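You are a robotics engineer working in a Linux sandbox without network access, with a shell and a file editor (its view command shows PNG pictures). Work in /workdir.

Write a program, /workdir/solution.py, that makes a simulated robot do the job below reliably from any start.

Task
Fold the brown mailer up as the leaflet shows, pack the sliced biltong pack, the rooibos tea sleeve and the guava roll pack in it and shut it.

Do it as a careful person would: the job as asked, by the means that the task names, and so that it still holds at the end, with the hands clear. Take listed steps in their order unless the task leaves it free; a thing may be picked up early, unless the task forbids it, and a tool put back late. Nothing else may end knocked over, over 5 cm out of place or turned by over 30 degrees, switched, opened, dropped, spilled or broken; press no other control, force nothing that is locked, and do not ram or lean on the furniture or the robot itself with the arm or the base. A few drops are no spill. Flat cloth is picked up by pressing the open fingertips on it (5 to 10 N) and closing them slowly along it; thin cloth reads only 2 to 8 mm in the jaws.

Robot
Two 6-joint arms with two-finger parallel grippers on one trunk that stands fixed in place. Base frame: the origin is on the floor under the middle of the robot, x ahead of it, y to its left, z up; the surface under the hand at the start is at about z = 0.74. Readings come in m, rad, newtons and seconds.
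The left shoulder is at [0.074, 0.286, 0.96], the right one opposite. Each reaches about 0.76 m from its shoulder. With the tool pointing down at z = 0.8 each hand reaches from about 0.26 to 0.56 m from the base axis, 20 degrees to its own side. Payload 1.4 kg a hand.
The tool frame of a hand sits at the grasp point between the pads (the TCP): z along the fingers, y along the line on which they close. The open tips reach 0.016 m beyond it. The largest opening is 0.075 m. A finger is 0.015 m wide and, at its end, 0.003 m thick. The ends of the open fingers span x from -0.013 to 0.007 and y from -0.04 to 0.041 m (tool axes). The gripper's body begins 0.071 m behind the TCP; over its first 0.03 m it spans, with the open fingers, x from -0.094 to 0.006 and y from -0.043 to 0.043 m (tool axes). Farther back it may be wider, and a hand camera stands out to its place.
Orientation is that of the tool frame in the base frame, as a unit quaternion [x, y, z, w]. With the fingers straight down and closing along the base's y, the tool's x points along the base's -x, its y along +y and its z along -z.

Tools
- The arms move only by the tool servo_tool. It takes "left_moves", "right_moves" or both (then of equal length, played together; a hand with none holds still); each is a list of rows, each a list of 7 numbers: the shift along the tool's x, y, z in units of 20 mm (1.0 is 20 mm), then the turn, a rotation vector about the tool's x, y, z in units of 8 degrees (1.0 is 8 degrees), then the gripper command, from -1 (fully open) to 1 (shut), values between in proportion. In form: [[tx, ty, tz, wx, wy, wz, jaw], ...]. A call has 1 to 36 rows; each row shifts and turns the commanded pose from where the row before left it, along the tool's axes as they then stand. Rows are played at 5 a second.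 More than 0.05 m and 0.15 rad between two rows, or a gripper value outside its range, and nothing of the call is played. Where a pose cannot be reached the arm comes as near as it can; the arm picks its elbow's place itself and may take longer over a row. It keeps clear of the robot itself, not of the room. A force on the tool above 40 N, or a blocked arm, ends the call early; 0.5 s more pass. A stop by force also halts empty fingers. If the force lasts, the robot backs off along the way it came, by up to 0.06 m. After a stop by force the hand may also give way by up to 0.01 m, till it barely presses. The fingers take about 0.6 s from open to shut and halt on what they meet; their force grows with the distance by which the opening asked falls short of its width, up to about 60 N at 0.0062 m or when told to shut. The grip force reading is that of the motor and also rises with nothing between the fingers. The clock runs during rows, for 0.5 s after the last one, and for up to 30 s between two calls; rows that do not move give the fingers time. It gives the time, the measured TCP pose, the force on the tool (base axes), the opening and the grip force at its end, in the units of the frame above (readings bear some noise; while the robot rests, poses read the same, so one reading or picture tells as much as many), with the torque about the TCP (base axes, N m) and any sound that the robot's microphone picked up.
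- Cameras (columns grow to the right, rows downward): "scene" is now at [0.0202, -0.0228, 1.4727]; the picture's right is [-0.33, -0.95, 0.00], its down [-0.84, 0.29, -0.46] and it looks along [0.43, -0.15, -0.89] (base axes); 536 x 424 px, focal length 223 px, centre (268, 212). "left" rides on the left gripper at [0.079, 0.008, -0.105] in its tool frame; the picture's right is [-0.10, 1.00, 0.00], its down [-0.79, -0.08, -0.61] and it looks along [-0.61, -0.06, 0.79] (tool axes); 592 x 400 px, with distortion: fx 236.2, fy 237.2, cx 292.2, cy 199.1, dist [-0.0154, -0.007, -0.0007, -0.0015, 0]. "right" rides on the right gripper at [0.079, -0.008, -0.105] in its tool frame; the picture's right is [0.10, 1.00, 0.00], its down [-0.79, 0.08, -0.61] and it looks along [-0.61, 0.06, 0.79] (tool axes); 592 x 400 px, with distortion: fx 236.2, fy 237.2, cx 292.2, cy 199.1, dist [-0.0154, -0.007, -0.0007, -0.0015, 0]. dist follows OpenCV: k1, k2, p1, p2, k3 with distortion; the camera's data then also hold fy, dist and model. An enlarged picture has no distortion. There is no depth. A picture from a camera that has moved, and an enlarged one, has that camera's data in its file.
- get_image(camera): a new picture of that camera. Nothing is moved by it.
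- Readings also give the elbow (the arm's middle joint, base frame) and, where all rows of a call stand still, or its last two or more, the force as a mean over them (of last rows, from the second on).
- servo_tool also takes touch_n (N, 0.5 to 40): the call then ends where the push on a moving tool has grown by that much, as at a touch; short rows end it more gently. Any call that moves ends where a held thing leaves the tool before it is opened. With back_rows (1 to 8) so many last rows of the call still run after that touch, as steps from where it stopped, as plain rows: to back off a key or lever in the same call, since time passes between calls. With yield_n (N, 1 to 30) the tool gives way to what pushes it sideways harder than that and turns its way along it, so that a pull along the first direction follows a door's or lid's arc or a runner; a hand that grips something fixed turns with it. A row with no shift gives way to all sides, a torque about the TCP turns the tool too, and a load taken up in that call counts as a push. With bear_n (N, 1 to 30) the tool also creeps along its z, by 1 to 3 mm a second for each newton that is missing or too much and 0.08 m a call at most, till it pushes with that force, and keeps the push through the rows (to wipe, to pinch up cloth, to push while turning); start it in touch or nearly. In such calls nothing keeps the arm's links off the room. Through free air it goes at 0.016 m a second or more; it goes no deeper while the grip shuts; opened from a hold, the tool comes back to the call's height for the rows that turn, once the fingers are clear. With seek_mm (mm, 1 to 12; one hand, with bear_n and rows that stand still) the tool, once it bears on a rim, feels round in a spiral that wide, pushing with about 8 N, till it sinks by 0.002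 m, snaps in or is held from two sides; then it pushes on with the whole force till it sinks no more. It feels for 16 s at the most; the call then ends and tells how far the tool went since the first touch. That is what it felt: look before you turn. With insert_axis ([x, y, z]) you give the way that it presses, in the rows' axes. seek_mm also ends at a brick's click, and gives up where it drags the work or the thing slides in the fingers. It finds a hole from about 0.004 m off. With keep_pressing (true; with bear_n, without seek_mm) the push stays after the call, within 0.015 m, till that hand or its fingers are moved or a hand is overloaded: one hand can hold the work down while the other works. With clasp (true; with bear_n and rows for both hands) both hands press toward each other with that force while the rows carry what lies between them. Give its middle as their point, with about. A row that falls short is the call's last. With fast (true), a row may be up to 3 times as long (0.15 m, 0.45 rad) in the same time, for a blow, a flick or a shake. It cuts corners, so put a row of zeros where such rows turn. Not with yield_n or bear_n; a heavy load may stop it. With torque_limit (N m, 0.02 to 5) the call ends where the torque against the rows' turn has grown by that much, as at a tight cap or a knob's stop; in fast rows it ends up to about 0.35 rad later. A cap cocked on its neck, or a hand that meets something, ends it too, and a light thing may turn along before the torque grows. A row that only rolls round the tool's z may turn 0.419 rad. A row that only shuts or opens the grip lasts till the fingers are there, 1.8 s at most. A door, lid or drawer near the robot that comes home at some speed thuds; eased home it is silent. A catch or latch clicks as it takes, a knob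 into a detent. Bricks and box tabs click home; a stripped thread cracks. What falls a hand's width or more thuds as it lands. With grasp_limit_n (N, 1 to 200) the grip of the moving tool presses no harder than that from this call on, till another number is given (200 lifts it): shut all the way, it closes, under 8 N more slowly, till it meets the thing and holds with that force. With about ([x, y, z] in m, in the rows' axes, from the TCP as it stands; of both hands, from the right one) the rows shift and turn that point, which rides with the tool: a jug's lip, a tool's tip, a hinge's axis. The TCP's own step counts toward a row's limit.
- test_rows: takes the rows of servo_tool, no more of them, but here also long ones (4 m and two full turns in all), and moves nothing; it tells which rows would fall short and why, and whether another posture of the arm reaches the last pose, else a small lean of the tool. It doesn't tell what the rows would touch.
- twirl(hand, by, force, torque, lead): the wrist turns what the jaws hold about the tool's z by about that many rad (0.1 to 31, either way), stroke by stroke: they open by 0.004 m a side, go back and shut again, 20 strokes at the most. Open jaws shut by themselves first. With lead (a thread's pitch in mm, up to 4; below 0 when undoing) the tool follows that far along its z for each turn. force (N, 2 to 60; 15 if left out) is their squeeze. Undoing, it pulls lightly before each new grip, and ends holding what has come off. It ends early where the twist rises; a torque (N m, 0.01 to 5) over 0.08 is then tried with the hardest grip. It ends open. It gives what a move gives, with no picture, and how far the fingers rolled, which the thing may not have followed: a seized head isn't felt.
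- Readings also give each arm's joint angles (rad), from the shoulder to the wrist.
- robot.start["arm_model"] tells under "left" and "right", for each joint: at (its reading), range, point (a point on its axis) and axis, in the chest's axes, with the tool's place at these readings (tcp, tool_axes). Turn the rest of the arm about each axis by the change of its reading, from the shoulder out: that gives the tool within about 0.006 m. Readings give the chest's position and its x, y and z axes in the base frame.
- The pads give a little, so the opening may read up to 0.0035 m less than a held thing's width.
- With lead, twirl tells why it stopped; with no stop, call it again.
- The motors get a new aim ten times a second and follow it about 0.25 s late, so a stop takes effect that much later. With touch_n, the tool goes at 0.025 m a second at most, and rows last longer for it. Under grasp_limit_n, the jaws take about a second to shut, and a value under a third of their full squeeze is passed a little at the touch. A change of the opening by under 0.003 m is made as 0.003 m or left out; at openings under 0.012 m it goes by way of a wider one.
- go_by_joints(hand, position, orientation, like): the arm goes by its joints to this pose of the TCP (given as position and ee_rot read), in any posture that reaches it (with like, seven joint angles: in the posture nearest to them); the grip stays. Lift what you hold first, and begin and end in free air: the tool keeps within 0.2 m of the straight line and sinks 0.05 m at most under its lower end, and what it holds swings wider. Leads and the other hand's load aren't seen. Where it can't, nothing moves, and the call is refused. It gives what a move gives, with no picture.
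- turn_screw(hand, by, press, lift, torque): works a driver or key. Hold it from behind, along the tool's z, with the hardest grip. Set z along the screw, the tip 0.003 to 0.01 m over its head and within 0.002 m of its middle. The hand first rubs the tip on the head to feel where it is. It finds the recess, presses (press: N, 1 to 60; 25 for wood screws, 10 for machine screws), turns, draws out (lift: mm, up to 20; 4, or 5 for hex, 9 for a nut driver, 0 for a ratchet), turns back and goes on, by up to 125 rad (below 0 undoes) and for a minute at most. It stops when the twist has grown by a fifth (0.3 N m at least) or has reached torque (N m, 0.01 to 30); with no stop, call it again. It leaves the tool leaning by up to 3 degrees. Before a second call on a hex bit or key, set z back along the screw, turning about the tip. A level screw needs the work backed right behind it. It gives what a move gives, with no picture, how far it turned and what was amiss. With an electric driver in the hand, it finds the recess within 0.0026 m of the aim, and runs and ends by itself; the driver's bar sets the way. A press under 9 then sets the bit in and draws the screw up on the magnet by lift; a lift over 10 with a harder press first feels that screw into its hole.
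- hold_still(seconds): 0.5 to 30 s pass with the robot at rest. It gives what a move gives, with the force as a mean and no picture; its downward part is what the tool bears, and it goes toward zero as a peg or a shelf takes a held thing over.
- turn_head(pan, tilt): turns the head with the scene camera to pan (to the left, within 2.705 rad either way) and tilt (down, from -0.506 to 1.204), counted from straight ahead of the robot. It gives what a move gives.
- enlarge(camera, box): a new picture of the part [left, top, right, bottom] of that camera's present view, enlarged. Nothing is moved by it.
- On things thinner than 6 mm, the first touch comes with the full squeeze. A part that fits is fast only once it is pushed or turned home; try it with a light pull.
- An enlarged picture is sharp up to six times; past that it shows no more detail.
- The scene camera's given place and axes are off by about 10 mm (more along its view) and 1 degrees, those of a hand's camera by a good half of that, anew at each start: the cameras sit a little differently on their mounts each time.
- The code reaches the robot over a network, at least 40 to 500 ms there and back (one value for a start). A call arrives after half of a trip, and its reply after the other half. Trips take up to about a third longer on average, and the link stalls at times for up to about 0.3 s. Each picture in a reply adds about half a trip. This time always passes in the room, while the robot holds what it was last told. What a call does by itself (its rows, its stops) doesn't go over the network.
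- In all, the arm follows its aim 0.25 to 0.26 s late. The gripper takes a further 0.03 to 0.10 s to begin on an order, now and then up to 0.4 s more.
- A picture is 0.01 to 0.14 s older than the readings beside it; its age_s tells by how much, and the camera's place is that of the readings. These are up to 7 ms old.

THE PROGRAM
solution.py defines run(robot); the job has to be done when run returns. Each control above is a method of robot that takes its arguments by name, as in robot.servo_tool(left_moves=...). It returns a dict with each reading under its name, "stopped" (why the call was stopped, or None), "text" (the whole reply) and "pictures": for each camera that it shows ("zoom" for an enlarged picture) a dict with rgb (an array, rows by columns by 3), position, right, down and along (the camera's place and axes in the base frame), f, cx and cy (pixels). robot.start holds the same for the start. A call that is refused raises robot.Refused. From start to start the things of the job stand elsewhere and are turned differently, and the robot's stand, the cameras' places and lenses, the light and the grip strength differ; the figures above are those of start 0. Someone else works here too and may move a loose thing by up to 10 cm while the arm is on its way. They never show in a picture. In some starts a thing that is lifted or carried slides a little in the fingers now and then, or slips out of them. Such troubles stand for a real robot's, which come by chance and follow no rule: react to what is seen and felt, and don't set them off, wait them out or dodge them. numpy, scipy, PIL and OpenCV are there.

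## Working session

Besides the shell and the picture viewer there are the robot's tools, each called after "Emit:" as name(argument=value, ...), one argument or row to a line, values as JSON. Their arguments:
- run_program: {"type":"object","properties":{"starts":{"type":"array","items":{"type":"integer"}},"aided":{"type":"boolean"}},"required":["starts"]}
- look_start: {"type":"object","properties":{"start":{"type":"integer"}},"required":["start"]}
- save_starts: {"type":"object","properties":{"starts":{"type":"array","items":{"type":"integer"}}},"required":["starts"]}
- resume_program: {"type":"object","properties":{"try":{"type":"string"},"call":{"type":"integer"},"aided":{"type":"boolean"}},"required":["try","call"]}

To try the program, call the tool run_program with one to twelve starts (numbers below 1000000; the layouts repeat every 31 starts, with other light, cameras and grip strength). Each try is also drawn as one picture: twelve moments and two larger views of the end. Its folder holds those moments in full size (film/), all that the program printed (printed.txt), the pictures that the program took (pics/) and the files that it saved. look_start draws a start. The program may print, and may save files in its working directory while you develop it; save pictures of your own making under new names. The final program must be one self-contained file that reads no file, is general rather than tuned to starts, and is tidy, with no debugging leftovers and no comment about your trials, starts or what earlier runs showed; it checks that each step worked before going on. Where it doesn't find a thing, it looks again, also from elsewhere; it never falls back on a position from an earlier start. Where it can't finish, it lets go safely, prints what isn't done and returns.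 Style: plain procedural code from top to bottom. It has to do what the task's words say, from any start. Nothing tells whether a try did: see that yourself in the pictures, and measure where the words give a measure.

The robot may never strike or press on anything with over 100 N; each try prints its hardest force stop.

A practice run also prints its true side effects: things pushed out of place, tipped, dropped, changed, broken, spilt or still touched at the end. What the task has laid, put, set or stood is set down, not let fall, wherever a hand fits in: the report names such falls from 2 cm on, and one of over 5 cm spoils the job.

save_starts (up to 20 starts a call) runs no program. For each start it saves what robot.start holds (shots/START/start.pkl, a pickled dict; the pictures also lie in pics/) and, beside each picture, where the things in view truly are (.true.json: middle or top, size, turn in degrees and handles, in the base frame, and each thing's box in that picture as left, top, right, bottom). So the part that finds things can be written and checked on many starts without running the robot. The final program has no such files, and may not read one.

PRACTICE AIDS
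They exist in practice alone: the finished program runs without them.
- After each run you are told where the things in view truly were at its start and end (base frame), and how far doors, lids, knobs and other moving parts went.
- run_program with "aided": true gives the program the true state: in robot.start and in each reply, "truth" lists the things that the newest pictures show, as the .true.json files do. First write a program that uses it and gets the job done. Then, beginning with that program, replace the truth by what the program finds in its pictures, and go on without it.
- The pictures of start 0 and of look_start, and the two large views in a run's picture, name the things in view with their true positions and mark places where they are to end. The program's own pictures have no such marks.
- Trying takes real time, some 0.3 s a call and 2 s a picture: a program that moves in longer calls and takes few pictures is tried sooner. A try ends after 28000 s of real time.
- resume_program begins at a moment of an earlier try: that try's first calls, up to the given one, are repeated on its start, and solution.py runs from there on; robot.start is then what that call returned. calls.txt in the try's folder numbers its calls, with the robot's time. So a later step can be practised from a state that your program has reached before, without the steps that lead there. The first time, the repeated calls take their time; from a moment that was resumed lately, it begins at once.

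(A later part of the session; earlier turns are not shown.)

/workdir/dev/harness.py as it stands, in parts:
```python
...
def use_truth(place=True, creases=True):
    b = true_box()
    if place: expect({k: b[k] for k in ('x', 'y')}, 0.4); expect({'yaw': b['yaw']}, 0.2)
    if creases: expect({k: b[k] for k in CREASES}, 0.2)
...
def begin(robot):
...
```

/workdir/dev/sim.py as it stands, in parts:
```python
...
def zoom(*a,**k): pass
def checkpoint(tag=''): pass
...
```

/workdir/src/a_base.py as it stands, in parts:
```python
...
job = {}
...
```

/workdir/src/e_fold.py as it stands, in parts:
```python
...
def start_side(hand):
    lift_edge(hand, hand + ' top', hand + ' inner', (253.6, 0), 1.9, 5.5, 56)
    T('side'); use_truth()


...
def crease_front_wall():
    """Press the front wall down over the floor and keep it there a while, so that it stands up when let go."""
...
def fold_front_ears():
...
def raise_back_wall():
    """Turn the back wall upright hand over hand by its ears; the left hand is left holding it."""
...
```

```bash
cd /workdir && cat src/b_motion.py src/e_fold.py
```

```text
# ---------------------------------------------------------------- moving

STIFFNESS = vec(80, 80, 80, 13, 10, 10)
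FRICTION = vec(0.15, 0.65, 0.45, 0.35, 0.35, 0.3)
NO_PUSH = np.zeros(6)


def call(name, **arguments):
    reply = getattr(job['robot'], name)(**arguments)
    if 'left_position' in reply:
        job['reply'] = reply
    return reply


def read_pose(hand):
    reply = job['reply']
    return pose(room_point(reply[hand + '_position']), Rotation.from_quat(reply[hand + '_ee_rot']).as_matrix())


def read_joints(hand):
    return inverse(hand, read_pose(hand))[0]


def read_width(hand):
    return job['reply'][hand + '_width'] * 1000


def hand_pose(hand):
    return true_pose(hand, read_joints(hand))


def take_over(hand):
    """Go on from where the arm now is."""
    q = read_joints(hand)
    width = job[hand]['width'] if hand in job else read_width(hand)
    job[hand] = {'sent': read_pose(hand), 'q': q, 'aim': q, 'drag': np.zeros(6), 'width': width, 'push': NO_PUSH}


def stretches(hand, way, by_joints):
    """The stretches of a way, each as (start, end) with a pose or joint angles, an opening and a push."""
    arm = job[hand]
    places = [(arm['q'] if by_joints else true_pose(hand, arm['q']), arm['width'], arm['push'])]
    for frame, width, push in way:
        places.append((joints_for(hand, frame)[0] if by_joints else frame, width, push))
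    return list(zip(places, places[1:]))


def between(hand, start, end, part):
    """Joint readings, opening and push part way along a stretch."""
    if start[0].ndim == 1:
        q = start[0] + (end[0] - start[0]) * part
    else:
        q = joints_for(hand, nudged(start[0], change_of(start[0], end[0]) * part))[0]
    q = np.clip(q, JOINT_LOW + 1, JOINT_HIGH - 1)
    return q, start[1] + (end[1] - start[1]) * part, start[2] + (end[2] - start[2]) * part


def rows_needed(hand, start, end, speed):
    frames = [forward(hand, between(hand, start, end, part)[0]) for part in (0, 0.25, 0.5, 0.75, 1)]
    changes = np.array([change_of(a, b) for a, b in zip(frames, frames[1:])])
    length = max(np.linalg.norm(changes[:, :3], axis=1).sum() + 2 * np.linalg.norm(end[2] - start[2]),
                 2.5 * np.linalg.norm(changes[:, 3:], axis=1).sum())
    return max(1, int(np.ceil(length * 5 / speed)))


def command_for(hand, q, width, push):
    """The pose to send so that the soft, sticky joints come to q and push with that force (N) and moment (N m)."""
    arm = job[hand]
    aim = q.copy()
    if push.any():
        slopes = jacobian(hand, q)
        aim += np.degrees((np.degrees(slopes[:3].T @ push[:3] / 1000) + slopes[3:].T @ push[3:]) / STIFFNESS)
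    drag = np.clip(arm['drag'] + (aim - arm['aim']) / 0.1, -1, 1)
    arm.update(q=q, aim=aim, drag=drag, width=width, push=push)
    return forward(hand, np.clip(aim + FRICTION * drag, JOINT_LOW, JOINT_HIGH)), width


def move(ways, speed=100, by_joints=False, **options):
    """Take each hand through its list of (pose, opening, push), all hands in step, at about speed mm/s."""
    count = max(map(len, ways.values()))
    parts = {hand: stretches(hand, way + way[-1:] * (count - len(way)), by_joints) for hand, way in ways.items()}
    steps = []
    for i in range(count):
        n = max(rows_needed(hand, *parts[hand][i], speed) for hand in ways)
        steps += [{hand: command_for(hand, *between(hand, *parts[hand][i], (k + 1) / n)) for hand in ways}
                  for k in range(n)]
    fast = speed > 110
    rows = {hand: [] for hand in ways}
    for step in steps:
        changes = {hand: change_of(job[hand]['sent'], step[hand][0]) for hand in ways}
        size = max(max(np.linalg.norm(c[:3]) / 48, np.linalg.norm(c[3:]) / 8.3) for c in changes.values())
        n = max(1, int(np.ceil(size / (3 if fast else 1))))
        for hand, change in changes.items():
            for _ in range(n):
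                back = job[hand]['sent'][:3, :3].T
                jaw = np.clip(1 - 2 * step[hand][1] / 75, -1, 1)
                rows[hand].append(np.r_[back @ change[:3] / n / 20, back @ change[3:] / n / 8, jaw].tolist())
                job[hand]['sent'] = nudged(job[hand]['sent'], change / n)
    if fast:
        options['fast'] = True
    for first in range(0, len(rows[hand]), 36):
        reply = call('servo_tool', **{h + '_moves': rows[h][first:first + 36] for h in ways}, **options)
        if reply['stopped'] or 'out of reach' in reply['text']:
            for hand in HANDS if reply['stopped'] else ways:
                take_over(hand)
            return False
    return True


def aim(point, lean, camera, width=0.0, finger=0, push=(0, 0, 0), frame=np.eye(4)):
    """A waypoint that puts the fingertips at a point of some frame.

    The fingers lean from straight down by the vector lean (degrees, toward x and y), and the camera's side
    of the hand faces the bearing camera.  With finger 1 or -1, the point is for that finger's pad.
    """
    axes = turn(lean[1], -lean[0], 0) @ turn(0, 0, camera + 180) @ FLIP
    tool = pose(point, axes) @ pose((0, -finger * width / 2, -16))
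    return frame @ tool, float(width), np.r_[frame[:3, :3] @ vec(*push), 0, 0, 0]


# ---------------------------------------------------------------- poses at the box

def shaped(angles):
    """The panels' frames in the box's frame, with some creases at other angles than they now are."""
    return panel_frames({**the_box(), 'x': 0, 'y': 0, 'yaw': 0, **angles})


def at_box(point, lean=(0, 0), width=0.0, finger=0, push=(0, 0, 0), camera=270):
    """A waypoint in the box's frame.  With the usual camera bearing, finger is -1 on the right and 1 on the left."""
    return aim(point, lean, camera, width, finger, push, box_frame(the_box()))


def outward(hand):
    return 90 - 90 * SIDE[hand]


def inward(hand):
    return 90 + 90 * SIDE[hand]


def eased(waypoint, back=0.0, up=0.0, width=None):
    """A waypoint without its push, drawn back along the fingers and raised."""
    frame = pose((0, 0, up)) @ waypoint[0] @ pose((0, 0, -back))
    return frame, waypoint[1] if width is None else float(width), NO_PUSH


def here(hand):
    return true_pose(hand, job[hand]['q']), job[hand]['width'], NO_PUSH


def reaching(y):
    """How far a hand leans forward to reach so far back on the blank."""
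    return np.interp(the_box()['x'] + y, (405, 495, 560), (0, 14, 32))


def holding(hand, x, y, push):
    """Shut fingers pressing the card down."""
    return at_box((x, y, THICK), (-22 * SIDE[hand], np.interp(the_box()['x'] + y, (440, 500, 560), (2, 8, 22))), push=push)


def go_to(targets, height=60):
    """Take hands up from where they are and across to points above their targets."""
    def above(waypoint):
        return eased(waypoint, up=max(0, height - apply(waypoint[0], (0, 0, 16))[2]))
    move({hand: [here(hand), above(here(hand)), above(target)] for hand, target in targets.items()}, 250, by_joints=True)


def grip(hand, ready, depth=55):
    """Come along the fingers to a pose and shut them hard."""
    go_to({hand: eased(ready, depth)}, 100)
    move({hand: [eased(ready, depth), ready, eased(ready, width=0)]}, 100, grasp_limit_n=200)
    T('pinched', [hand])


def let_go(hand, width=36, depth=55):
    move({hand: [eased(here(hand), width=width)] * 2 + [eased(here(hand), depth, width=width)]}, 100)


# ---------------------------------------------------------------- starting the creases

def pad_on_edge(hand, crease, panel, point, angle, gap, push):
    """The pad of the open hand's outer finger at the end of a panel; the push is along the panel, off it and down."""
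    s = SIDE[hand]
    frame = shaped({crease: angle})[panel]
    tip = apply(frame, (s * (point[0] + gap), point[1], -THICK / 2))
    force = -s * push[0] * frame[:3, 0] + push[1] * frame[:3, 2] - vec(0, 0, push[2])
    return at_box(tip, (-9 * s, reaching(point[1])), 45, -s, force)


def lift_edge(hand, crease, panel, point, resists, press, top):
    """Raise a flat panel by the friction of a pad pressed against its end, far enough to leave a gap under it."""
    s, other = SIDE[hand], OTHER[hand]

    def pad(angle, gap, *push):
        return pad_on_edge(hand, crease, panel, point, angle, gap, push or (0, 0, 0))
    held = holding(other, -45 * s, point[1], (s * press / 2, 0, -12))
    go_to({other: held, hand: pad(0, 8)}, 90)
    move({other: [eased(held, up=4), held], hand: [eased(pad(0, 8), up=8), eased(pad(0, 8), up=3)]}, 100)
    move({hand: [pad(0, 7, 0, 0, 2), pad(0, -2, press, 0, 2), pad(0, -2, press, 0, 0)]
          + [pad(angle, -2, press, resists * min(1, angle / 10), 0) for angle in np.linspace(0, top, 7)[1:]]}, 40)
    T('lifted', [hand])
    move({hand: [pad(top, 0), pad(0.8 * top, 18)]}, 80)


def behind_edge(hand, panel, point, angles, gap=0.0, force=0.0):
    """Shut fingertips under the end of a raised panel or, once that is steep, against its outer face."""
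    s = SIDE[hand]
    frame = shaped(angles)[panel]
    slope = 90 + np.degrees(np.arctan2(-frame[0, 0], s * frame[2, 0]))
    steep = max(slope, 55)
    tip = (apply(frame, (s * point[0], point[1], -THICK / 2))
           - np.interp(slope, (15, 90), (9, 15)) * vec(s * cos(steep), 0, sin(steep))
           + (3 + gap) * vec(s * sin(steep), 0, -cos(steep)))
    tip[2] = max(tip[2], 2.5)
    lean = np.interp(slope, (20, 90, 170), (32, 20, 10))
    forward_lean = max(reaching(point[1]), np.interp(slope, (20, 60), (0, 22)) if the_box()['back'] > 45 else 0)
    return at_box(tip, (-s * lean, forward_lean), push=force * (frame[:3, 2] - vec(s * max(0, cos(slope)), 0, 0)))


def crease_back_ear(hand):
    """Lay a back ear over onto its wall, so that it stands up when let go."""
    ear = hand + ' back ear'
    lift_edge(hand, ear, ear, (157, 90), 1.5, 4.6, 54)
    T('let go'); use_truth()
    start = the_box()[ear]

    def behind(angle, gap=0.0, force=0.0):
        return behind_edge(hand, ear, (157, 90), {ear: angle}, gap, force)
    ready = behind(start, 12)
    move({hand: [eased(ready, 15), eased(ready, 5)]}, 100)
    move({hand: [ready] + [behind(angle, 0, min(2, (angle - start) / 10)) for angle in np.linspace(start, 178, 10)]
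          + [behind(178, 0, 3)]}, 70)
    move({hand: [behind(angle) for angle in (165, 135, 105)] + [eased(behind(85, 10), up=25)]}, 150)
    expect({ear: 90}, 8)
    T(ear); use_truth()


def start_side(hand):
    lift_edge(hand, hand + ' top', hand + ' inner', (253.6, 0), 1.9, 5.5, 56)
    T('side'); use_truth()


# ---------------------------------------------------------------- the front wall

def on_back_ear(hand, lean, angle, width=0.0, moment=0.0, down=0.0):
    """A firm grip on a back ear; lean is that of the fingers with the wall flat, moment that for the wall's crease."""
    flat = aim((SIDE[hand] * 100, 61.5 + 38, THICK / 2 + 24), (0, lean), 270)[0]
    tool = shaped({'back': angle})['back'] @ np.linalg.inv(shaped({'back': 0})['back']) @ flat
    frame = box_frame(the_box())
    moment += down * (tool[1, 3] - 61.5) / 1000
    return frame @ tool, float(width), np.r_[0, 0, -down, frame[:3, 0] * moment]


def turn_back_wall(hand, lean, start, end):
    move({hand: [on_back_ear(hand, lean, angle, 0, 0.25 * min(1, (angle - start + 5) / 20), 6)
                 for angle in np.linspace(start, end, 5)]}, 60)
    expect({'back': end}, 2); T('turned', [hand]); SH(-70)


def behind_front(angle, gap=0.0, force=0.0):
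    """The right hand's shut fingertips under the front wall's edge or, once that is steep, against its outer face."""
    frame = shaped({'front': angle})['front']
    steep = max(angle, 58)
    tip = (apply(frame, (25, -133, -THICK / 2)) - np.interp(angle, (15, 90), (11, 15)) * vec(0, -cos(steep), sin(steep))
           + (3 + gap) * vec(0, -sin(steep), -cos(steep)))
    return at_box(tip, (-22, np.interp(angle, (30, 90, 170), (30, 10, 0))), camera=outward('right'),
                  push=force * (frame[:3, 2] + vec(0, max(0, cos(angle)), 0)))


def crease_front_wall():
    """Press the front wall down over the floor and keep it there a while, so that it stands up when let go."""
    grip('left', on_back_ear('left', 10, 0, 36))
    turn_back_wall('left', 10, 0, 38)
    expect({'x': FX, 'y': FY, 'yaw': -90}, 3)
    move({'left': [on_back_ear('left', 10, 25), on_back_ear('left', 10, 14)]}, 80); T('carried', ['left']); SH(-20)
    let_go('left'); T('rest'); SH(-20)
    under = behind_front(20)
    ready = behind_front(20, 18)
    go_to({'right': ready}, 70)
    move({'right': [ready, under]}, 80); T('under', ['right']); SH(-20)
    held = holding('left', -25, -15, (0, -1, -14))
    go_to({'left': held}, 90)
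    move({'left': [eased(held, up=25), held], 'right': [under, behind_front(20, 0, 3.5)]}, 60); T('held', HANDS); SH(-20)
    move({'right': [behind_front(angle, 0, 4) for angle in np.linspace(20, 85, 6)] + [behind_front(60), behind_front(35, 5)]}, 70); T('stage 1', HANDS); SH(-20)
    use_truth()
    held = holding('left', -25, 42, (0, -2, -14))
    move({'left': [eased(here('left'), up=10), eased(held, up=10), held]}, 100)
    move({'right': [behind_front(angle, 0, min(4.3, (angle - 40) / 10)) for angle in np.linspace(40, 150, 9)]
          + [behind_front(152, 0, 8), at_box((25, -13, 31), (-22, 0), push=(0, 4, -20), camera=outward('right'))]}, 60); T('stage 2', HANDS); SH(-20)
    for _ in range(HOLD):
        call('hold_still', seconds=30); T('hold')
    move({'right': [behind_front(angle) for angle in (150, 130, 105)] + [eased(behind_front(80, 10), up=25)]}, 120); T('front'); SH(-20)
    use_truth()
FX, FY, HOLD = 455, 30, 2


def on_front_wall(hand, angle, width=0.0, down=0.0):
    """A firm grip on the front wall."""
    s = SIDE[hand]
    return at_box((s * 45, -61.5 - 34 * cos(angle), 34 * sin(angle)), (-32 * s, 90 - angle), width,
                  push=(0, 0, -down), camera=outward(hand))


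def round_front_ear(hand, angle, gap=0.0, force=0.0):
    """The open hand's far finger on the outer face of a front ear."""
    s, ear = SIDE[hand], hand + ' front ear'
    frame = shaped({ear: angle})[ear]
    tip = apply(frame, (s * 138, -85, -THICK / 2 - gap - np.interp(angle, (0, 90, 170), (8, 4, 0))))
    return at_box(tip, (-32 * s, 0), 70, s, force * frame[:3, 2], inward(hand))


def take_front_wall(hand):
    grip(hand, on_front_wall(hand, the_box()['front'], 36), 60)
    move({hand: [on_front_wall(hand, 89, down=8)]}, 60)
    expect({'front': 89}, 2)


def crease_front_ear(hand):
    """While the other hand holds the front wall, swing its ear round and pinch the two together."""
    s, ear = SIDE[hand], hand + ' front ear'
    start = the_box()[ear]
    ready = round_front_ear(hand, start, 18)
    go_to({hand: ready}, 100)
    move({hand: [eased(ready, up=70), ready]}, 100)
    pinch = at_box((s * 66, -60, 24), (-32 * s, 0), 6, camera=inward(hand))
    move({hand: [round_front_ear(hand, angle, 0, 1.7) for angle in np.linspace(start, 150, 9)] + [pinch] * 3},
         70, grasp_limit_n=10); T('pinch', [hand]); SH(-90, 50)
    move({hand: [eased(pinch, width=20)] * 2 + [round_front_ear(hand, angle, 4) for angle in (150, 125, 100, 75)]
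          + [eased(round_front_ear(hand, 70, 8), up=70)]}, 120)
    expect({ear: 90}, 8); T(ear); use_truth()


def fold_front_ears():
    take_front_wall('right')
    move({'left': [eased(here('left'), 90)]}, 150)
    crease_front_ear('left')
    take_front_wall('left')
    let_go('right', depth=70); use_truth()
    crease_front_ear('right')
    expect({'x': NX, 'y': NY, 'yaw': -90}, 3)
    move({'right': [own_side('right', 380, 230, 130)]}, 250, by_joints=True)
    move({'left': [on_front_wall('left', 89), on_front_wall('left', 89, down=4)]}, 100); T('carried'); use_truth()
NX, NY = 355, 10


# ---------------------------------------------------------------- the back wall and the sides

def raise_back_wall():
    """Turn the back wall upright hand over hand by its ears; the left hand is left holding it."""
    for hand, end in (('right', 48), ('left', 87)):
        start = the_box()['back']
        lean = min(-1 - start, -51 if hand == 'left' else 0)
        grip(hand, on_back_ear(hand, lean, start, 36))
        let_go(OTHER[hand])
        turn_back_wall(hand, lean, start, end); use_truth()
    return lean


def on_side(hand, outer, bend, width=0.0, force=0.0):
    """The leading finger on the outer face of a side's inner wall, with the side raised and its end bent over."""
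    s = SIDE[hand]
    frame = shaped({hand + ' outer': outer, hand + ' top': bend / 2, hand + ' inner': bend / 2})[hand + ' inner']
    tip = apply(frame, (s * np.interp(bend, (25, 90), (238, 231)), -4, -THICK / 2 - np.interp(bend, (0, 90), (4, 0))))
    return at_box(tip, (-s * np.interp(bend, (0, 90, 150), (24, 10, 0)), 22), width, s, force * frame[:3, 2])


def roll(hand):
    s = SIDE[hand]
    outer, top, inner = (f'{hand} {name}' for name in ('outer', 'top', 'inner'))
    start = the_box()

    def behind(angle, gap=0.0, force=0.0):
        return behind_edge(hand, inner, (253.6, 0), {outer: angle, top: start[top] + 5 * force,
                                                     inner: start[inner] + 4 * force}, gap, force)
    ready = behind(start[outer], 12)
    go_to({hand: eased(ready, 15)}, 100)
    move({hand: [eased(ready, 15), eased(ready, 5)]}, 100)
    move({hand: [ready] + [behind(angle, 0, min(1.2, (angle - start[outer]) / 10)) for angle in np.linspace(start[outer], 60, 7)]}, 90); T('60', HANDS); SH(-70)
    move({hand: [on_side(hand, 75, 22, 0, 1.2), on_side(hand, 90, 25, 0, 2)]}, 90); T('90', HANDS); SH(-70)
    for bends in ((35, 50), (70, 90), (110, 130), (145, 160)):
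        move({hand: [on_side(hand, 90, b, np.interp(b, (25, 50, 110, 130, 160), (0, 72, 66, 52, 30)), 2.8) for b in bends]}, 70); T('bend', HANDS); SH(-70)
    squeeze = at_box((s * 99.7, -4, 28), (0, 22), 0)
    move({hand: [squeeze, squeeze]}, 60, grasp_limit_n=20); T('squeezed', HANDS); SH(-70)
    move({hand: [at_box((s * 99.7, -4, 22), (0, 22), 0, push=(0, 0, -20))]}, 40); T('pulled', HANDS); SH(-70)
    let_go(hand); T('free', HANDS)


def hold_back(lean, angle):
    frame, width, push = on_back_ear('left', lean, angle, 0, 0.25, 12)
    push[3:] += box_frame(the_box())[:3, 1] * 0.4
    move({'left': [(frame, width, push)]}, 60); T('hold', ['left'])
```

```bash
cd /workdir && cat src/c_vision.py src/d_setup.py dev/harness.py dev/b.sh dev/L.py dev/h3.py dev/log.sh dev/mont.py
```

```text
# ---------------------------------------------------------------- seeing

def camera_axes(picture):
    u, _, v = np.linalg.svd(np.c_[picture['right'], picture['down'], picture['along']])
    return u @ v


def mount(hand):
    """The pose that a hand's camera is said to have in the tool's frame."""
    s = -SIDE[hand]
    axes = camera_axes({'right': (-0.099 * s, 0.995, 0.0), 'down': (-0.785, -0.078 * s, -0.614),
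                        'along': (-0.611, -0.061 * s, 0.789)})
    return pose((79, 8 * s, -105), axes)


def camera_pose(view, mean):
    if view['source'] == 'scene':
        return nudged(view['given'], mean[PART['scene']])
    hand = view['source']
    return true_pose(hand, view['q'], mean) @ nudged(mount(hand), mean[PART[hand]][9:15])


def make_view(source, picture):
    """A picture without distortion, with its colour maps and what is needed to place its camera."""
    rgb = np.ascontiguousarray(picture['rgb'])
    lens = np.array([[picture['f'], 0, picture['cx'] - 0.5],
                     [0, picture.get('fy', picture['f']), picture['cy'] - 0.5], [0, 0, 1]])
    if 'dist' in picture:
        rgb = cv2.undistort(rgb, lens, np.array(picture['dist'], float))
    smooth = cv2.GaussianBlur(rgb.astype(np.float32), (0, 0), 0.8)
    log = np.log(smooth + 6)
    view = {'source': source, 'rgb': rgb, 'lens': lens, 'light': smooth.mean(2),
            'warm': log[..., 0] - log[..., 2], 'green': 2 * log[..., 1] - log[..., 0] - log[..., 2],
            'red over blue': smooth[..., 0] - smooth[..., 2],
            'given': pose(room_point(picture['position']), camera_axes(picture))}
    if source != 'scene':
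        view['q'] = read_joints(source)
    view['edges'] = card_edges(view)
    return view


def photo(source):
    return make_view(source, call('get_image', camera=source)['pictures'][source])


def project(view, camera, points):
    local = (points - camera[:3, 3]) @ camera[:3, :3] @ view['lens'].T
    return local[..., :2] / np.maximum(local[..., 2:], 1), local[..., 2]


def sample(image, pixels):
    pixels = pixels.astype(np.float32)
    return cv2.remap(image, pixels[:, :1], pixels[:, 1:], cv2.INTER_LINEAR, borderMode=cv2.BORDER_REPLICATE)[:, 0]


def card_edges(view):
    """Pixels where brown card borders on the blue table, and the outward normal at each."""
    warm, green, light = view['warm'], view['green'], view['light']
    du, dv = (cv2.Sobel(view['red over blue'], cv2.CV_32F, *order) / 8 for order in ((1, 0), (0, 1)))
    slope = np.hypot(du, dv)
    v, u = (index[:32000] + 3 for index in np.nonzero(((slope > 3) & (warm > -0.25))[3:-3, 3:-3]))
    if not len(u):
        return np.zeros((0, 2)), np.zeros((0, 2))
    pixels = np.c_[u, v].astype(float)
    normals = -np.c_[du[v, u], dv[v, u]] / slope[v, u][:, None]
    before, here, after = sample(slope, pixels - normals), slope[v, u], sample(slope, pixels + normals)
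    keep = (here >= before) & (here > after)
    pixels += normals * np.clip((before - after) / (2 * np.minimum(before - 2 * here + after, -1e-3)),
                                -0.5, 0.5)[:, None]
    for distance in (2.5, 4.5):
        inside = pixels - distance * normals
        keep &= (sample(warm, inside) > 0.12) & (sample(green, inside) > -0.04) & (sample(light, inside) > 30)
    keep &= np.min([sample(warm, pixels + distance * normals) for distance in (2, 3.5, 5, 7)], 0) < -0.12
    return pixels[keep], normals[keep]


def rim_of(outlines, step=2.5):
    """Points along closed outlines, and the direction at each."""
    points, directions = [], []
    for outline in outlines:
        for a, b in zip(outline, outline[1:] + outline[:1]):
            a, b = vec(*a, 0), vec(*b, 0)
            n = int(round(np.linalg.norm(b - a) / step))
            points += [a + (b - a) * (k + 0.5) / n for k in range(n)]
            directions += [unit(b - a) for _ in range(n)]
    return np.array(points), np.array(directions)


RIMS = {name: rim_of([panel[3]] + (SLOTS if name == 'floor' else [])) for name, panel in PANELS.items()}


def paint(mask, view, camera, corners, value):
    """Fill the picture of a flat shape, cut off where it passes behind the camera."""
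    depths = (corners - camera[:3, 3]) @ camera[:3, 2] - 10
    kept = []
    for a, b, near, far in zip(corners, np.roll(corners, -1, 0), depths, np.roll(depths, -1)):
        if near > 0:
            kept.append(a)
        if near * far < 0:
            kept.append(a + (b - a) * near / (near - far))
    if len(kept) > 2:
        pixels = project(view, camera, np.array(kept))[0]
        cv2.fillPoly(mask, [np.round(pixels * 16).astype(np.int32)], value, shift=4)


def silhouette(view, camera, box):
    """Points of the box's outline in a view: their panels, places, pixels and outward normals."""
    mask = np.zeros(view['light'].shape, np.uint8)
    panels, points, ahead = [], [], []
    for index, (name, frame) in enumerate(panel_frames(box).items()):
        face = THICK / 2 * np.sign((camera[:3, 3] - frame[:3, 3]) @ frame[:3, 2])
        for outline, value in [(PANELS[name][3], 1)] + [(slot, 0) for slot in SLOTS if name == 'floor']:
            paint(mask, view, camera, apply(frame, [(x, y, face) for x, y in outline]), value)
        rim, directions = RIMS[name]
        panels.append(np.full(len(rim), index))
        points.append(apply(frame, rim + (0, 0, face)))
        ahead.append(apply(frame, rim + directions + (0, 0, face)))
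    panels, points = np.concatenate(panels), np.vstack(points)
    pixels, depths = project(view, camera, points)
    along = project(view, camera, np.vstack(ahead))[0] - pixels
    normals = np.c_[along[:, 1], -along[:, 0]] / (np.linalg.norm(along, axis=1)[:, None] + 1e-9)
    one, other = (sample(mask.astype(np.float32), pixels + s * 1.8 * normals) for s in (1, -1))
    normals[one > other] *= -1
    keep = (abs(one - other) > 0.5) & (depths > 20) & (pixels > -40).all(1) & (pixels < vec(*mask.shape[::-1]) + 40).all(1)
    return panels[keep], points[keep], pixels[keep], normals[keep]


def carried_by():
    """Which creases each panel turns with."""
    table = np.zeros((len(PANELS), len(CREASES)))
    for row, name in enumerate(PANELS):
        while name != 'floor':
            table[row, CREASES.index(name)] = 1
            name = PANELS[name][0]
    return table


CARRIED_BY = carried_by()


def pixel_slopes(view, camera, box, panels, points, normals):
    """How far outline points move along their normals for a unit change of the camera and of the box."""
    here = project(view, camera, points)[0]
    pull = np.array([((project(view, camera, points + 0.01 * e)[0] - here) * normals).sum(1) * 100
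                     for e in np.eye(3)]).T
    frames = panel_frames(box)
    columns = [-pull, -np.radians(np.cross(points - camera[:3, 3], pull)), pull[:, :2],
               np.radians(np.cross(points - frames['floor'][:3, 3], pull))[:, 2]]
    for index, name in enumerate(CREASES):
        _, point, axis, _ = PANELS[name]
        lever = np.cross(points - apply(frames[name], (*point, 0)), pull)
        columns.append(np.radians(lever @ frames[name][:3, :3] @ vec(*axis, 0)) * CARRIED_BY[panels, index])
    return np.column_stack(columns)


def changed(camera, box, change):
    return nudged(camera, change[:6]), {key: box[key] + value for key, value in zip(BOX_KEYS, change[6:])}


def match_outline(view, camera, box, spread, change, scale):
    """Refine a change of camera and box till the box's outline lies on the picture's edges."""
    edges, edge_normals = view['edges']
    prior = np.linalg.inv(spread)
    weight, hits = prior, 0
    for scale in np.maximum(scale * 0.72 ** np.arange(int(np.log(scale) / 0.33) + 4), 1):
        state = changed(camera, box, change)
        panels, points, pixels, normals = silhouette(view, *state)
        if min(len(pixels), len(edges)) < 10:
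            break
        distances, nearest = cKDTree(np.c_[pixels, normals * (2 * scale + 4)]).query(
            np.c_[edges, edge_normals * (2 * scale + 4)])
        close = distances < 3 * scale + 4
        nearest = nearest[close]
        misses = ((pixels[nearest] - edges[close]) * normals[nearest]).sum(1)
        slopes = pixel_slopes(view, *state, panels[nearest], points[nearest], normals[nearest])
        trust = 1 / (1 + (misses / scale) ** 2) ** 2 / (3 * scale) ** 2
        weight = slopes.T @ (slopes * trust[:, None]) + prior
        change = change - np.linalg.solve(weight, slopes.T @ (trust * misses) + prior @ change)
        hits = int((abs(misses) < 1.5).sum())
    return change, np.linalg.inv(weight), hits


def best_guess(view, camera, box, spread):
    """Of many likely changes of camera and box, the one whose outline lies nearest to the picture's edges."""
    edges, edge_normals = view['edges']
    panels, points, pixels, normals = (part[::2] for part in silhouette(view, camera, box))
    if min(len(pixels), len(edges)) < 10:
        return np.zeros(len(spread)), 1
    height, width = view['light'].shape
    nearness = np.empty((8, height + 2, width + 2), np.float32)
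    for k in range(8):
        free = np.ones((height, width), np.uint8)
        u, v = np.round(edges[edge_normals @ vec(cos(45 * k), sin(45 * k)) > 0.8]).astype(int).T
        free[v, u] = 0
        nearness[k] = np.pad(np.exp(-cv2.distanceTransform(free, cv2.DIST_L2, 3) ** 2 / 72), 1)
    sectors = np.round(np.degrees(np.arctan2(normals[:, 1], normals[:, 0])) / 45).astype(int) % 8
    draws = np.random.default_rng(0).normal(size=(4000, len(spread))) * np.linspace(0, 1.5, 4000)[:, None] ** 0.3
    tries = draws @ np.linalg.cholesky(spread).T
    du, dv = (tries @ pixel_slopes(view, camera, box, panels, points, np.tile(e, (len(points), 1))).T
              for e in np.eye(2))
    u = np.clip(np.round(pixels[:, 0] + du), -1, width).astype(int) + 1
    v = np.clip(np.round(pixels[:, 1] + dv), -1, height).astype(int) + 1
    scores = nearness[sectors, v, u].sum(1)
    return tries[scores.argmax()], float(np.clip(np.median(np.hypot(du, dv)), 3, 12))


def observe(view, least=0.4):
    """Update the belief from a view of the box; tells whether the box's outline was found in it."""
    mean, spread = job['mean'], job['spread']
    camera, box = camera_pose(view, mean), the_box()
    link = np.zeros((25, len(mean)))
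    link[6:, PART['box']] = np.eye(19)
    for i in range(len(mean))[PART[view['source']]]:
        link[:6, i] = change_of(camera, camera_pose(view, mean + 0.01 * np.eye(len(mean))[i])) * 100
    jitter = 0.1 if view['source'] == 'scene' else 1.0
    doubt = link @ spread @ link.T + np.diag(np.r_[jitter * vec(0.8, 0.8, 0.8, 0.25, 0.25, 0.25), [0.01] * 19] ** 2)
    guess, scale = best_guess(view, camera, box, doubt)
    change, after, hits = max((match_outline(view, camera, box, doubt, start, scale) for start in (0 * guess, guess)),
                              key=lambda result: result[2] - result[0] @ np.linalg.solve(doubt, result[0]))
    view['fit'] = changed(camera, box, change) + (hits, change, np.sqrt(np.diag(doubt)))
    if hits < max(40, least * len(view['edges'][0])):
        return False
    gain = spread @ link.T @ np.linalg.inv(doubt)
    job['mean'] = mean + gain @ change
    job['spread'] = spread - gain @ (doubt - after) @ gain.T
    return True


# ---------------------------------------------------------------- getting ready

def own_side(hand, x, y, z, lean_x=0, lean_in=0, camera=180, width=0):
    """A waypoint in the room, given as for the left hand and mirrored for the right one."""
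    s = -SIDE[hand]
    return aim((x, s * y, z), (lean_x, -s * lean_in), s * camera, width)


def wake_up():
    """Send both arms to a known pose beside the work and turn the head to the table."""
    for hand in HANDS:
        frame = own_side(hand, 330, 330, 190)[0]
        call('go_by_joints', hand=hand, position=((frame[:3, 3] + (0, 0, TABLE_HEIGHT)) / 1000).tolist(),
             orientation=Rotation.from_matrix(frame[:3, :3]).as_quat().tolist(),
             like=job['reply'][hand + '_joint angles'])
        take_over(hand)
        q = inverse(hand, frame)[0]
        job[hand].update(sent=frame, q=q, aim=q)
    call('turn_head', pan=0.0, tilt=1.1)


def calibrate():
    """Look at the flat blank from many postures to learn where the hands truly are."""
    views = []
    for posture in ((330, 140, 120, 0, 0, 180), (400, 120, 90, 0, 25, 90), (450, 130, 100, 25, 15, 130),
                    (330, 100, 70, 0, 45, 180), (430, 150, 90, -10, 10, 60), (390, 110, 60, 35, 15, 170)):
        move({hand: [own_side(hand, *posture)] for hand in HANDS}, 250, by_joints=True)
        for hand in HANDS:
            views.append(photo(hand))
            observe(views[-1])
    return views


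# ======== development harness
import builtins, pickle, os, sys
np.set_printoptions(precision=1, suppress=True, linewidth=220)
_log = open('log.txt', 'w')
def print(*a, **k): builtins.print(*a, file=_log, flush=True, **k)
_call, _observe, _move, _make_view = call, observe, move, make_view
TRACK = []
TN = {'front wall': 'front', 'back wall': 'back', 'lid': 'lid', 'tuck flap': 'flap'}
for _h in HANDS: TN.update({f'{_h} {a}': f'{_h} {b}' for a, b in (('outer wall', 'outer'), ('wall top', 'top'), ('inner wall', 'inner'), ('front ear',) * 2, ('back ear',) * 2, ('lid wing', 'wing'))})
def true_box(things=None):
    T = {t['name']: t for t in (things or job.get('truth', []))}; box = job.setdefault('tbox', {k: 0. for k in BOX_KEYS}); m = T.get('brown mailer')
    for n, k in TN.items():
        if 'brown mailer ' + n in T: box[k] = T['brown mailer ' + n]['now']
    if m:
        box.update(x=m['centre'][0] * 1000, y=m['centre'][1] * 1000, yaw=m['yaw']); job['ttilt'] = (m['tilt'], round(m['centre'][2] * 1000 - 741))
        A = [(0, 0)]; B = [m['centre'][:2]]
        for n, k in TN.items():
            t = T.get('brown mailer ' + n)
            if t and 'pivot' in t and PANELS[k][0] == 'floor': A.append(PANELS[k][1]); B.append(t['pivot'][:2])
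        if len(A) > 3:
            A = np.array(A) @ [1, 1j]; B = np.array(B) @ [1000, 1000j]; e = ((B - B.mean()) * (A - A.mean()).conj()).sum(); box['yaw'] = np.degrees(np.angle(e))
    return dict(box)
def call(name, **k):
    r = _call(name, **k); job['n'] = job.get('n', 0) + 1
    if 'truth' in r: job['truth'] = r['truth']; true_box()
    if name == 'servo_tool':
        extra = [l for l in r['text'].split('\n') if l and not l.startswith(('left_', 'right_', 'clock', 'chest', 'head', 'stops so', 'stopped in')) and 'joints allow' not in l]
        if r['stopped'] or extra: print(f'  ![{job["n"]}]', r['stopped'], extra)
    return r
def move(ways, *a, **k):
    for h, w in ways.items():
        m = min(joints_for(h, p[0])[1] for p in w)
        if m < 1.5: print(f'  IK [{job.get("n",0)+1}]', h, round(m, 1), min((joints_for(h, p[0]) for p in w), key=lambda t: t[1])[0])
    ok = _move(ways, *a, **k)
    for h in ways: TRACK.append((job['n'], h, job[h]['q'], job[h]['aim'], job[h]['drag'], job[h]['sent'], job[h]['push'], read_joints(h), job['reply'][h + '_contact_force'], job['reply'][h + '_moment']))
    return ok
def overlay(view, camera, box, scale=1):
    im = cv2.resize(view['rgb'], None, fx=scale, fy=scale, interpolation=cv2.INTER_CUBIC)
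    for u, v in view['edges'][0]: cv2.circle(im, (int((u + .5) * scale), int((v + .5) * scale)), 0, (0, 255, 0), -1)
    for u, v in silhouette(view, camera, box)[2]: cv2.circle(im, (int((u + .5) * scale), int((v + .5) * scale)), 0 if scale < 1.5 else 1, (255, 0, 0), -1)
    return im
def observe(view, *a, **k):
    pickle.dump({'view': {n: view[n] for n in ('source', 'rgb', 'lens', 'given', 'q') if n in view}, 'mean': job['mean'], 'spread': job['spread'], 'tbox': dict(job.get('tbox', {}))}, open(f'obs{job["n"]:03d}.pkl', 'wb'))
    ok = _observe(view, *a, **k); c, b, hits, ch, sd = view['fit']
    print(f'  obs[{job["n"]}] {view["source"][0]} {"ok" if ok else "BAD"} {hits}/{len(view["edges"][0])} cam{ch[:6]} box{ch[6:9]}', ' '.join(f'{short(n)}={b[n]:.0f}' for n, s in zip(CREASES, sd[9:]) if s > 1.5))
    cv2.imwrite(f'obs{job["n"]:03d}.jpg', overlay(view, c, b)[..., ::-1])
    return ok
def short(n): return n if ' ' not in n else n[0].upper() + ''.join(w[0] for w in n.split()[1:])
def T(tag='', hands=()):
    b = true_box(); o = f'[{job.get("n")}] {tag} ({b["x"]:.0f},{b["y"]:.0f},{b["yaw"]:.1f})' + (f' tilt{job["ttilt"]}' if job.get('ttilt', (0, 0))[0] else '') + ' ' + ' '.join(f'{short(n)}={b[n]:.0f}' for n in CREASES if abs(b[n]) >= 1.5)
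    F = np.linalg.inv(box_frame(b if b['x'] else the_box()))
    for h in hands:
        o += f' | {h[0]} tip{apply(F @ hand_pose(h), (0, 0, 16))} e{F[:3, :3] @ (hand_pose(h) - true_pose(h, job[h]["q"]))[:3, 3]} F{F[:3, :3] @ vec(*job["reply"][h + "_contact_force"])} w{read_width(h):.1f}'
    print(o); return b
def use_truth(place=True, creases=True):
    b = true_box()
    if place: expect({k: b[k] for k in ('x', 'y')}, 0.4); expect({'yaw': b['yaw']}, 0.2)
    if creases: expect({k: b[k] for k in CREASES}, 0.2)
def checkpoint(tag=''):
    pickle.dump({k: v for k, v in job.items() if k not in ('robot', 'reply')}, open(f'state{job["n"]:03d}.pkl', 'wb')); print(f'== checkpoint {job["n"]} {tag} t={job["reply"]["clock"]:.0f}')
def begin(robot):
    job.clear(); job.update(robot=robot, reply=robot.start, n=0)
    if 'STATE' in globals():
        import base64; job.update(pickle.loads(base64.b64decode(STATE)))
        if 'left_position' not in robot.start: job['reply'] = robot.hold_still(seconds=0.5); job['n'] += 1
        return True
    job['truth'] = robot.start.get('truth', []); first_belief()
    for h in HANDS: take_over(h)
    return False
def zoom(point=None, half=70):
    b = the_box(); c = job['scene']; p = vec(b['x'], b['y'], 40) if point is None else apply(box_frame(b), point)
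    (u, v), _ = project(c, c['given'], p); hh = half * 424 / 536; u = np.clip(u, half, 536 - half); v = np.clip(v, hh, 424 - hh)
    return call('enlarge', camera='scene', box=[int(u - half), int(v - hh), int(u + half), int(v + hh)])['pictures']['zoom']
def SH(*a, **k): pass
#!/bin/bash
# b.sh [-s STATEFILE] files... : build solution.py from src + harness + files
cd /workdir; S=""
if [ "$1" = "-s" ]; then S="$2"; shift 2; fi
cat src/a_base.py src/b_motion.py src/c_vision.py $(ls src/[d-y]_*.py 2>/dev/null) dev/harness.py > solution.py
if [ -n "$S" ]; then echo "STATE='$(base64 -w0 $S)'" >> solution.py; fi
cat "$@" >> solution.py
python -m py_compile solution.py
import sys
exec(open('/workdir/dev/env2.py').read()); exec(open('/workdir/dev/sim.py').read())
for _f in sys.argv[1].split(','): exec(open(f'/workdir/dev/{_f}.py').read())
exec(sys.argv[2])
if 's' in globals() and hasattr(s,'save'): s.save()
def run(robot):
    begin(robot); use_truth()
    front_wall(); checkpoint()
def SH(*a,**k): zoom((0,-30,30),90)
#!/bin/sh
d=$(ls -d /workdir/runs/${1}* | tail -1); cat $(find $d -name log.txt | head -1)
import sys,glob
from PIL import Image, ImageDraw
# mont.py run cols scale idx...
run=sorted(glob.glob(f'/workdir/runs/{sys.argv[1]}*'))[-1]; cols=int(sys.argv[2]); sc=float(sys.argv[3])
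fs=sorted(glob.glob(run+'/pics/*.png'))
if len(sys.argv)>4:
    sel=[]
    for a in sys.argv[4:]:
        if '-' in a:
            lo,hi=a.split('-'); sel+=[f for f in fs if int(lo)<=int(f.split('/')[-1].split('_')[0])<=int(hi)]
        else: sel+=[f for f in fs if int(f.split('/')[-1].split('_')[0])==int(a)]
    fs=sel
ims=[Image.open(f).convert('RGB') for f in fs]
w=int(max(i.width for i in ims)*sc); h=int(max(i.height for i in ims)*sc)
M=Image.new('RGB',(w*cols,h*((len(ims)+cols-1)//cols)))
for k,(f,i) in enumerate(zip(fs,ims)):
    i=i.resize((int(i.width*sc),int(i.height*sc)),Image.LANCZOS); ImageDraw.Draw(i).text((3,3),f.split('/')[-1][:-4],fill=(255,255,0))
    M.paste(i,(k%cols*w,k//cols*h))
M.save('/workdir/pics/m.png'); print(M.size,len(ims))
```

View /workdir/pics/leaf.png

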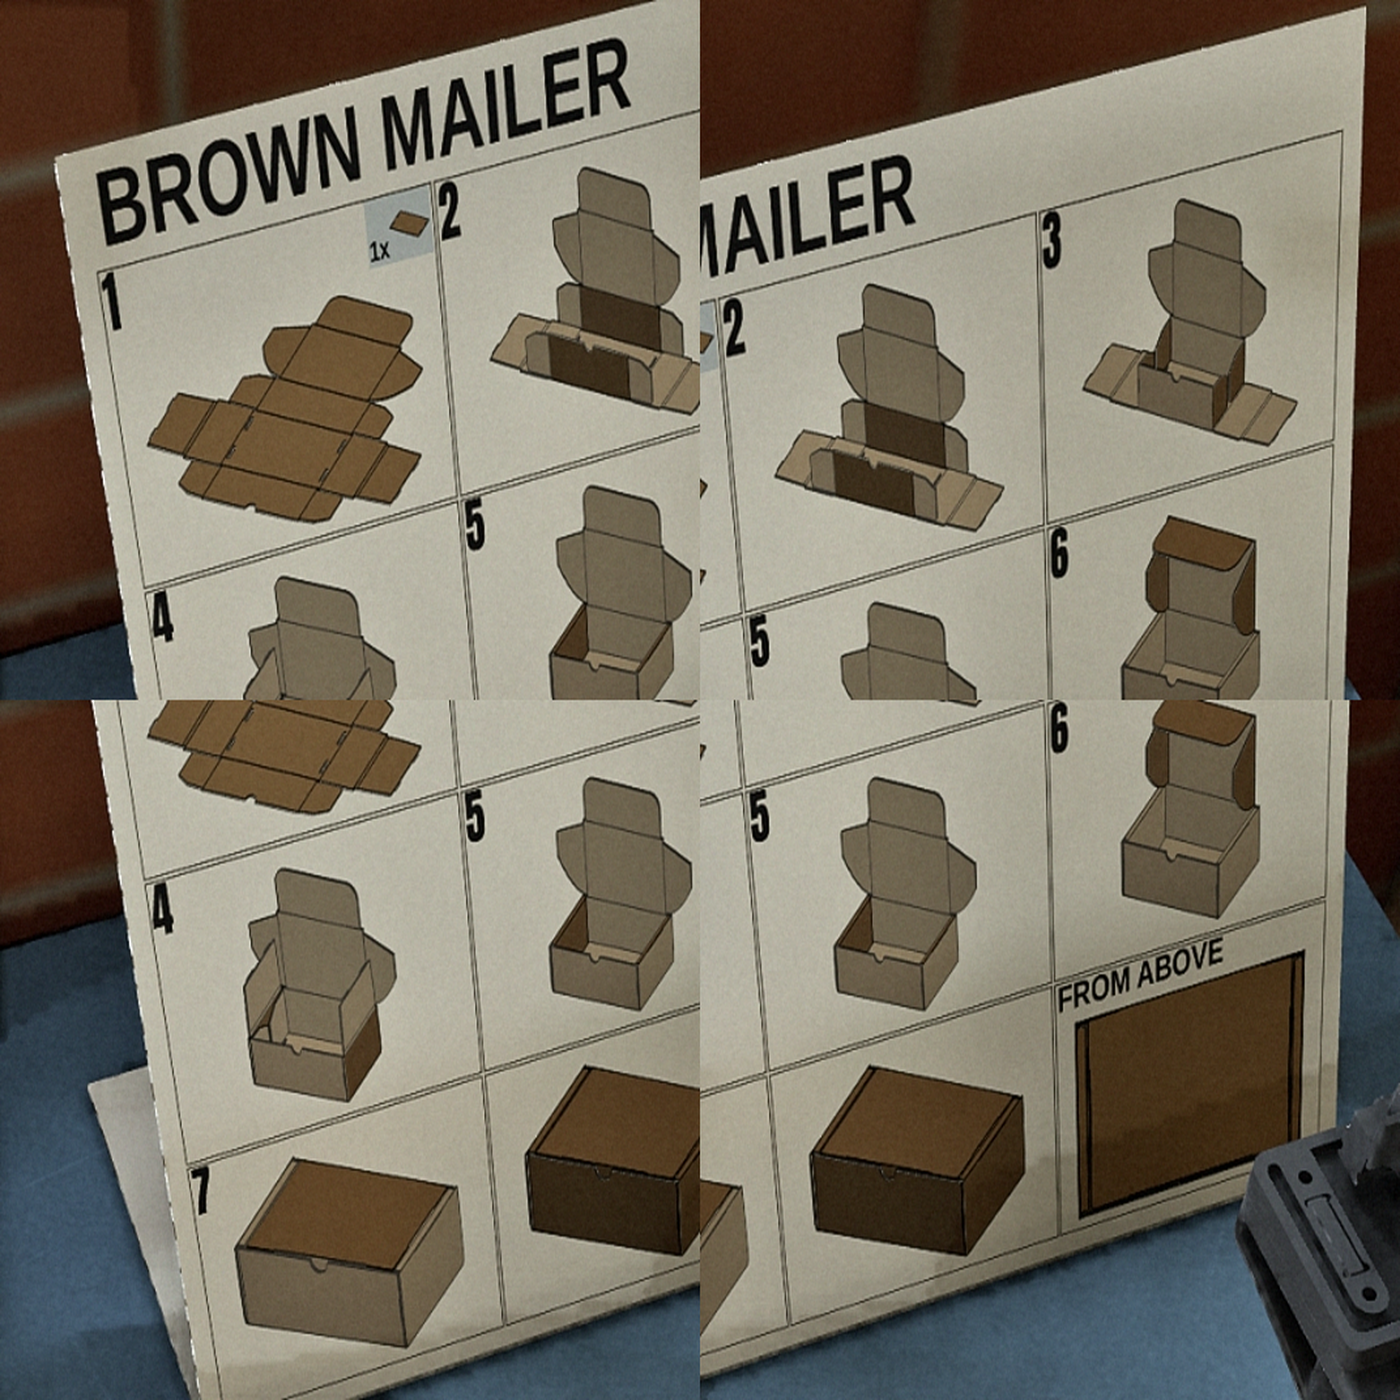

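```bash
cd /workdir && cat > dev/h4.py <<'E'
def run(robot):
    begin(robot); use_truth()
    start_side('right'); start_side('left'); checkpoint('sides')
    crease_front_wall(); checkpoint('front'); zoom((0,-30,30),90)
    fold_front_ears(); checkpoint('ears'); zoom((0,-30,30),90)
    job['lean']=raise_back_wall(); checkpoint('back'); zoom((0,-30,30),90)
E
dev/b.sh -s runs/032_start29/state040.pkl dev/h4.py
```

```text
(no output)
```

Emit:
resume_program(
  try="032_start29",
  call=40,
  aided=true,
)

```text
start 29: the program ran to its end; ended at 253 s after 52 calls; force stops 2, the hardest at 40 N; side effects: none; picture: runs/034_start29/film.png
truly, at the start (base frame, m): brown mailer middle [0.405, -0.014, 0.741], turned -89.0 degrees; sliced biltong pack middle [0.619, 0.365, 0.748], turned -82.0 degrees; brown mailer inside top [0.409, -0.014, 0.743], turned -89.0 degrees; rooibos tea sleeve middle [0.627, -0.298, 0.749], turned 152.0 degrees; guava roll pack middle [0.371, -0.407, 0.748], turned -63.0 degrees; brown mailer left front ear middle [0.306, 0.111, 0.741], turned to -0.0 degrees (shut 90.0, open 0.0); brown mailer left outer wall middle [0.402, 0.126, 0.741], turned to 0.0 degrees (shut 90.0, open 0.0); brown mailer left wall top middle [0.401, 0.165, 0.741], turned to 0.0 degrees (shut 90.0, open 0.0); brown mailer right front ear middle [0.312, -0.144, 0.741], turned to -0.0 degrees (shut 90.0, open 0.0); brown mailer front wall middle [0.308, -0.017, 0.741], turned to 0.0 degrees (shut 90.0, open 0.0); brown mailer left inner wall middle [0.4, 0.205, 0.741], turned to 0.0 degrees (shut 90.0, open 0.0); brown mailer right outer wall middle [0.409, -0.154, 0.741], turned to -0.0 degrees (shut 90.0, open 0.0); brown mailer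 right wall top middle [0.41, -0.194, 0.741], turned to 0.0 degrees (shut 90.0, open 0.0); brown mailer left back ear middle [0.499, 0.116, 0.741], turned to 0.0 degrees (shut 90.0, open 0.0); brown mailer right inner wall middle [0.411, -0.233, 0.741], turned to 0.0 degrees (shut 90.0, open 0.0); brown mailer back wall middle [0.504, -0.012, 0.741], turned to -0.0 degrees (shut 90.0, open 0.0)
truly, at the end (base frame, m): brown mailer middle [0.417, -0.015, 0.741], turned -106.0 degrees; sliced biltong pack middle [0.619, 0.365, 0.748], turned -82.0 degrees; brown mailer inside top [0.421, -0.016, 0.743], turned -106.0 degrees; rooibos tea sleeve middle [0.627, -0.298, 0.749], turned 152.0 degrees; guava roll pack middle [0.371, -0.407, 0.748], turned -63.0 degrees; brown mailer left outer wall middle [0.455, 0.119, 0.741], turned to -0.0 degrees (shut 90.0, open 0.0); brown mailer left front ear middle [0.358, 0.134, 0.742], turned to 0.2 degrees (shut 90.0, open 0.0); brown mailer left wall top middle [0.466, 0.158, 0.742], turned to 0.5 degrees (shut 90.0, open 0.0); brown mailer left inner wall middle [0.476, 0.196, 0.742], turned to -0.0 degrees (shut 90.0, open 0.0); brown mailer right back ear middle [0.478, -0.152, 0.765], turned to 56.9 degrees (shut 90.0, open 0.0); brown mailer left back ear middle [0.54, 0.064, 0.767], turned to 69.4 degrees (shut 90.0, open 0.0); brown mailer front wall middle [0.323, 0.011, 0.742], turned to 0.0 degrees (shut 90.0, open 0.0); brown mailer back wall middle [0.511, -0.042, 0.742], turned to 0.0 degrees (shut 90.0, open 0.0); brown mailer right outer wall middle [0.379, -0.15, 0.742], turned to 0.0 degrees (shut 90.0, open 0.0); brown mailer right wall top middle [0.368, -0.188, 0.742], turned to 7.3 degrees (shut 90.0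, open 0.0); brown mailer right lid wing middle [0.571, -0.183, 0.742], turned to 0.1 degrees (shut 90.0, open 0.0)
truly, parts that move: brown mailer left front ear turns from 90 (shut) to 0 (open) degrees: -0 at the start, -0 to 0.2 on the way, 0.2 at the end; brown mailer left outer wall turns from 90 (shut) to 0 (open) degrees: 0 at the start, 0 to 0.6 on the way, -0 at the end; brown mailer left wall top turns from 90 (shut) to 0 (open) degrees: 0 at the start, -0.2 to 0.5 on the way, 0.5 at the end; brown mailer right front ear turns from 90 (shut) to 0 (open) degrees: -0 at the start, -0.1 to 0.7 on the way, 0 at the end; brown mailer front wall turns from 90 (shut) to 0 (open) degrees: 0 at the start, 0 to 2.3 on the way, 0 at the end; brown mailer left inner wall turns from 90 (shut) to 0 (open) degrees: 0 at the start, 0 to 0.1 on the way, -0 at the end; brown mailer right outer wall turns from 90 (shut) to 0 (open) degrees: -0 at the start, -0.1 to 0.6 on the way, 0 at the end; brown mailer right wall top turns from 90 (shut) to 0 (open) degrees: 0 at the start, 0 to 28.7 on the way, 7.3 at the end
```

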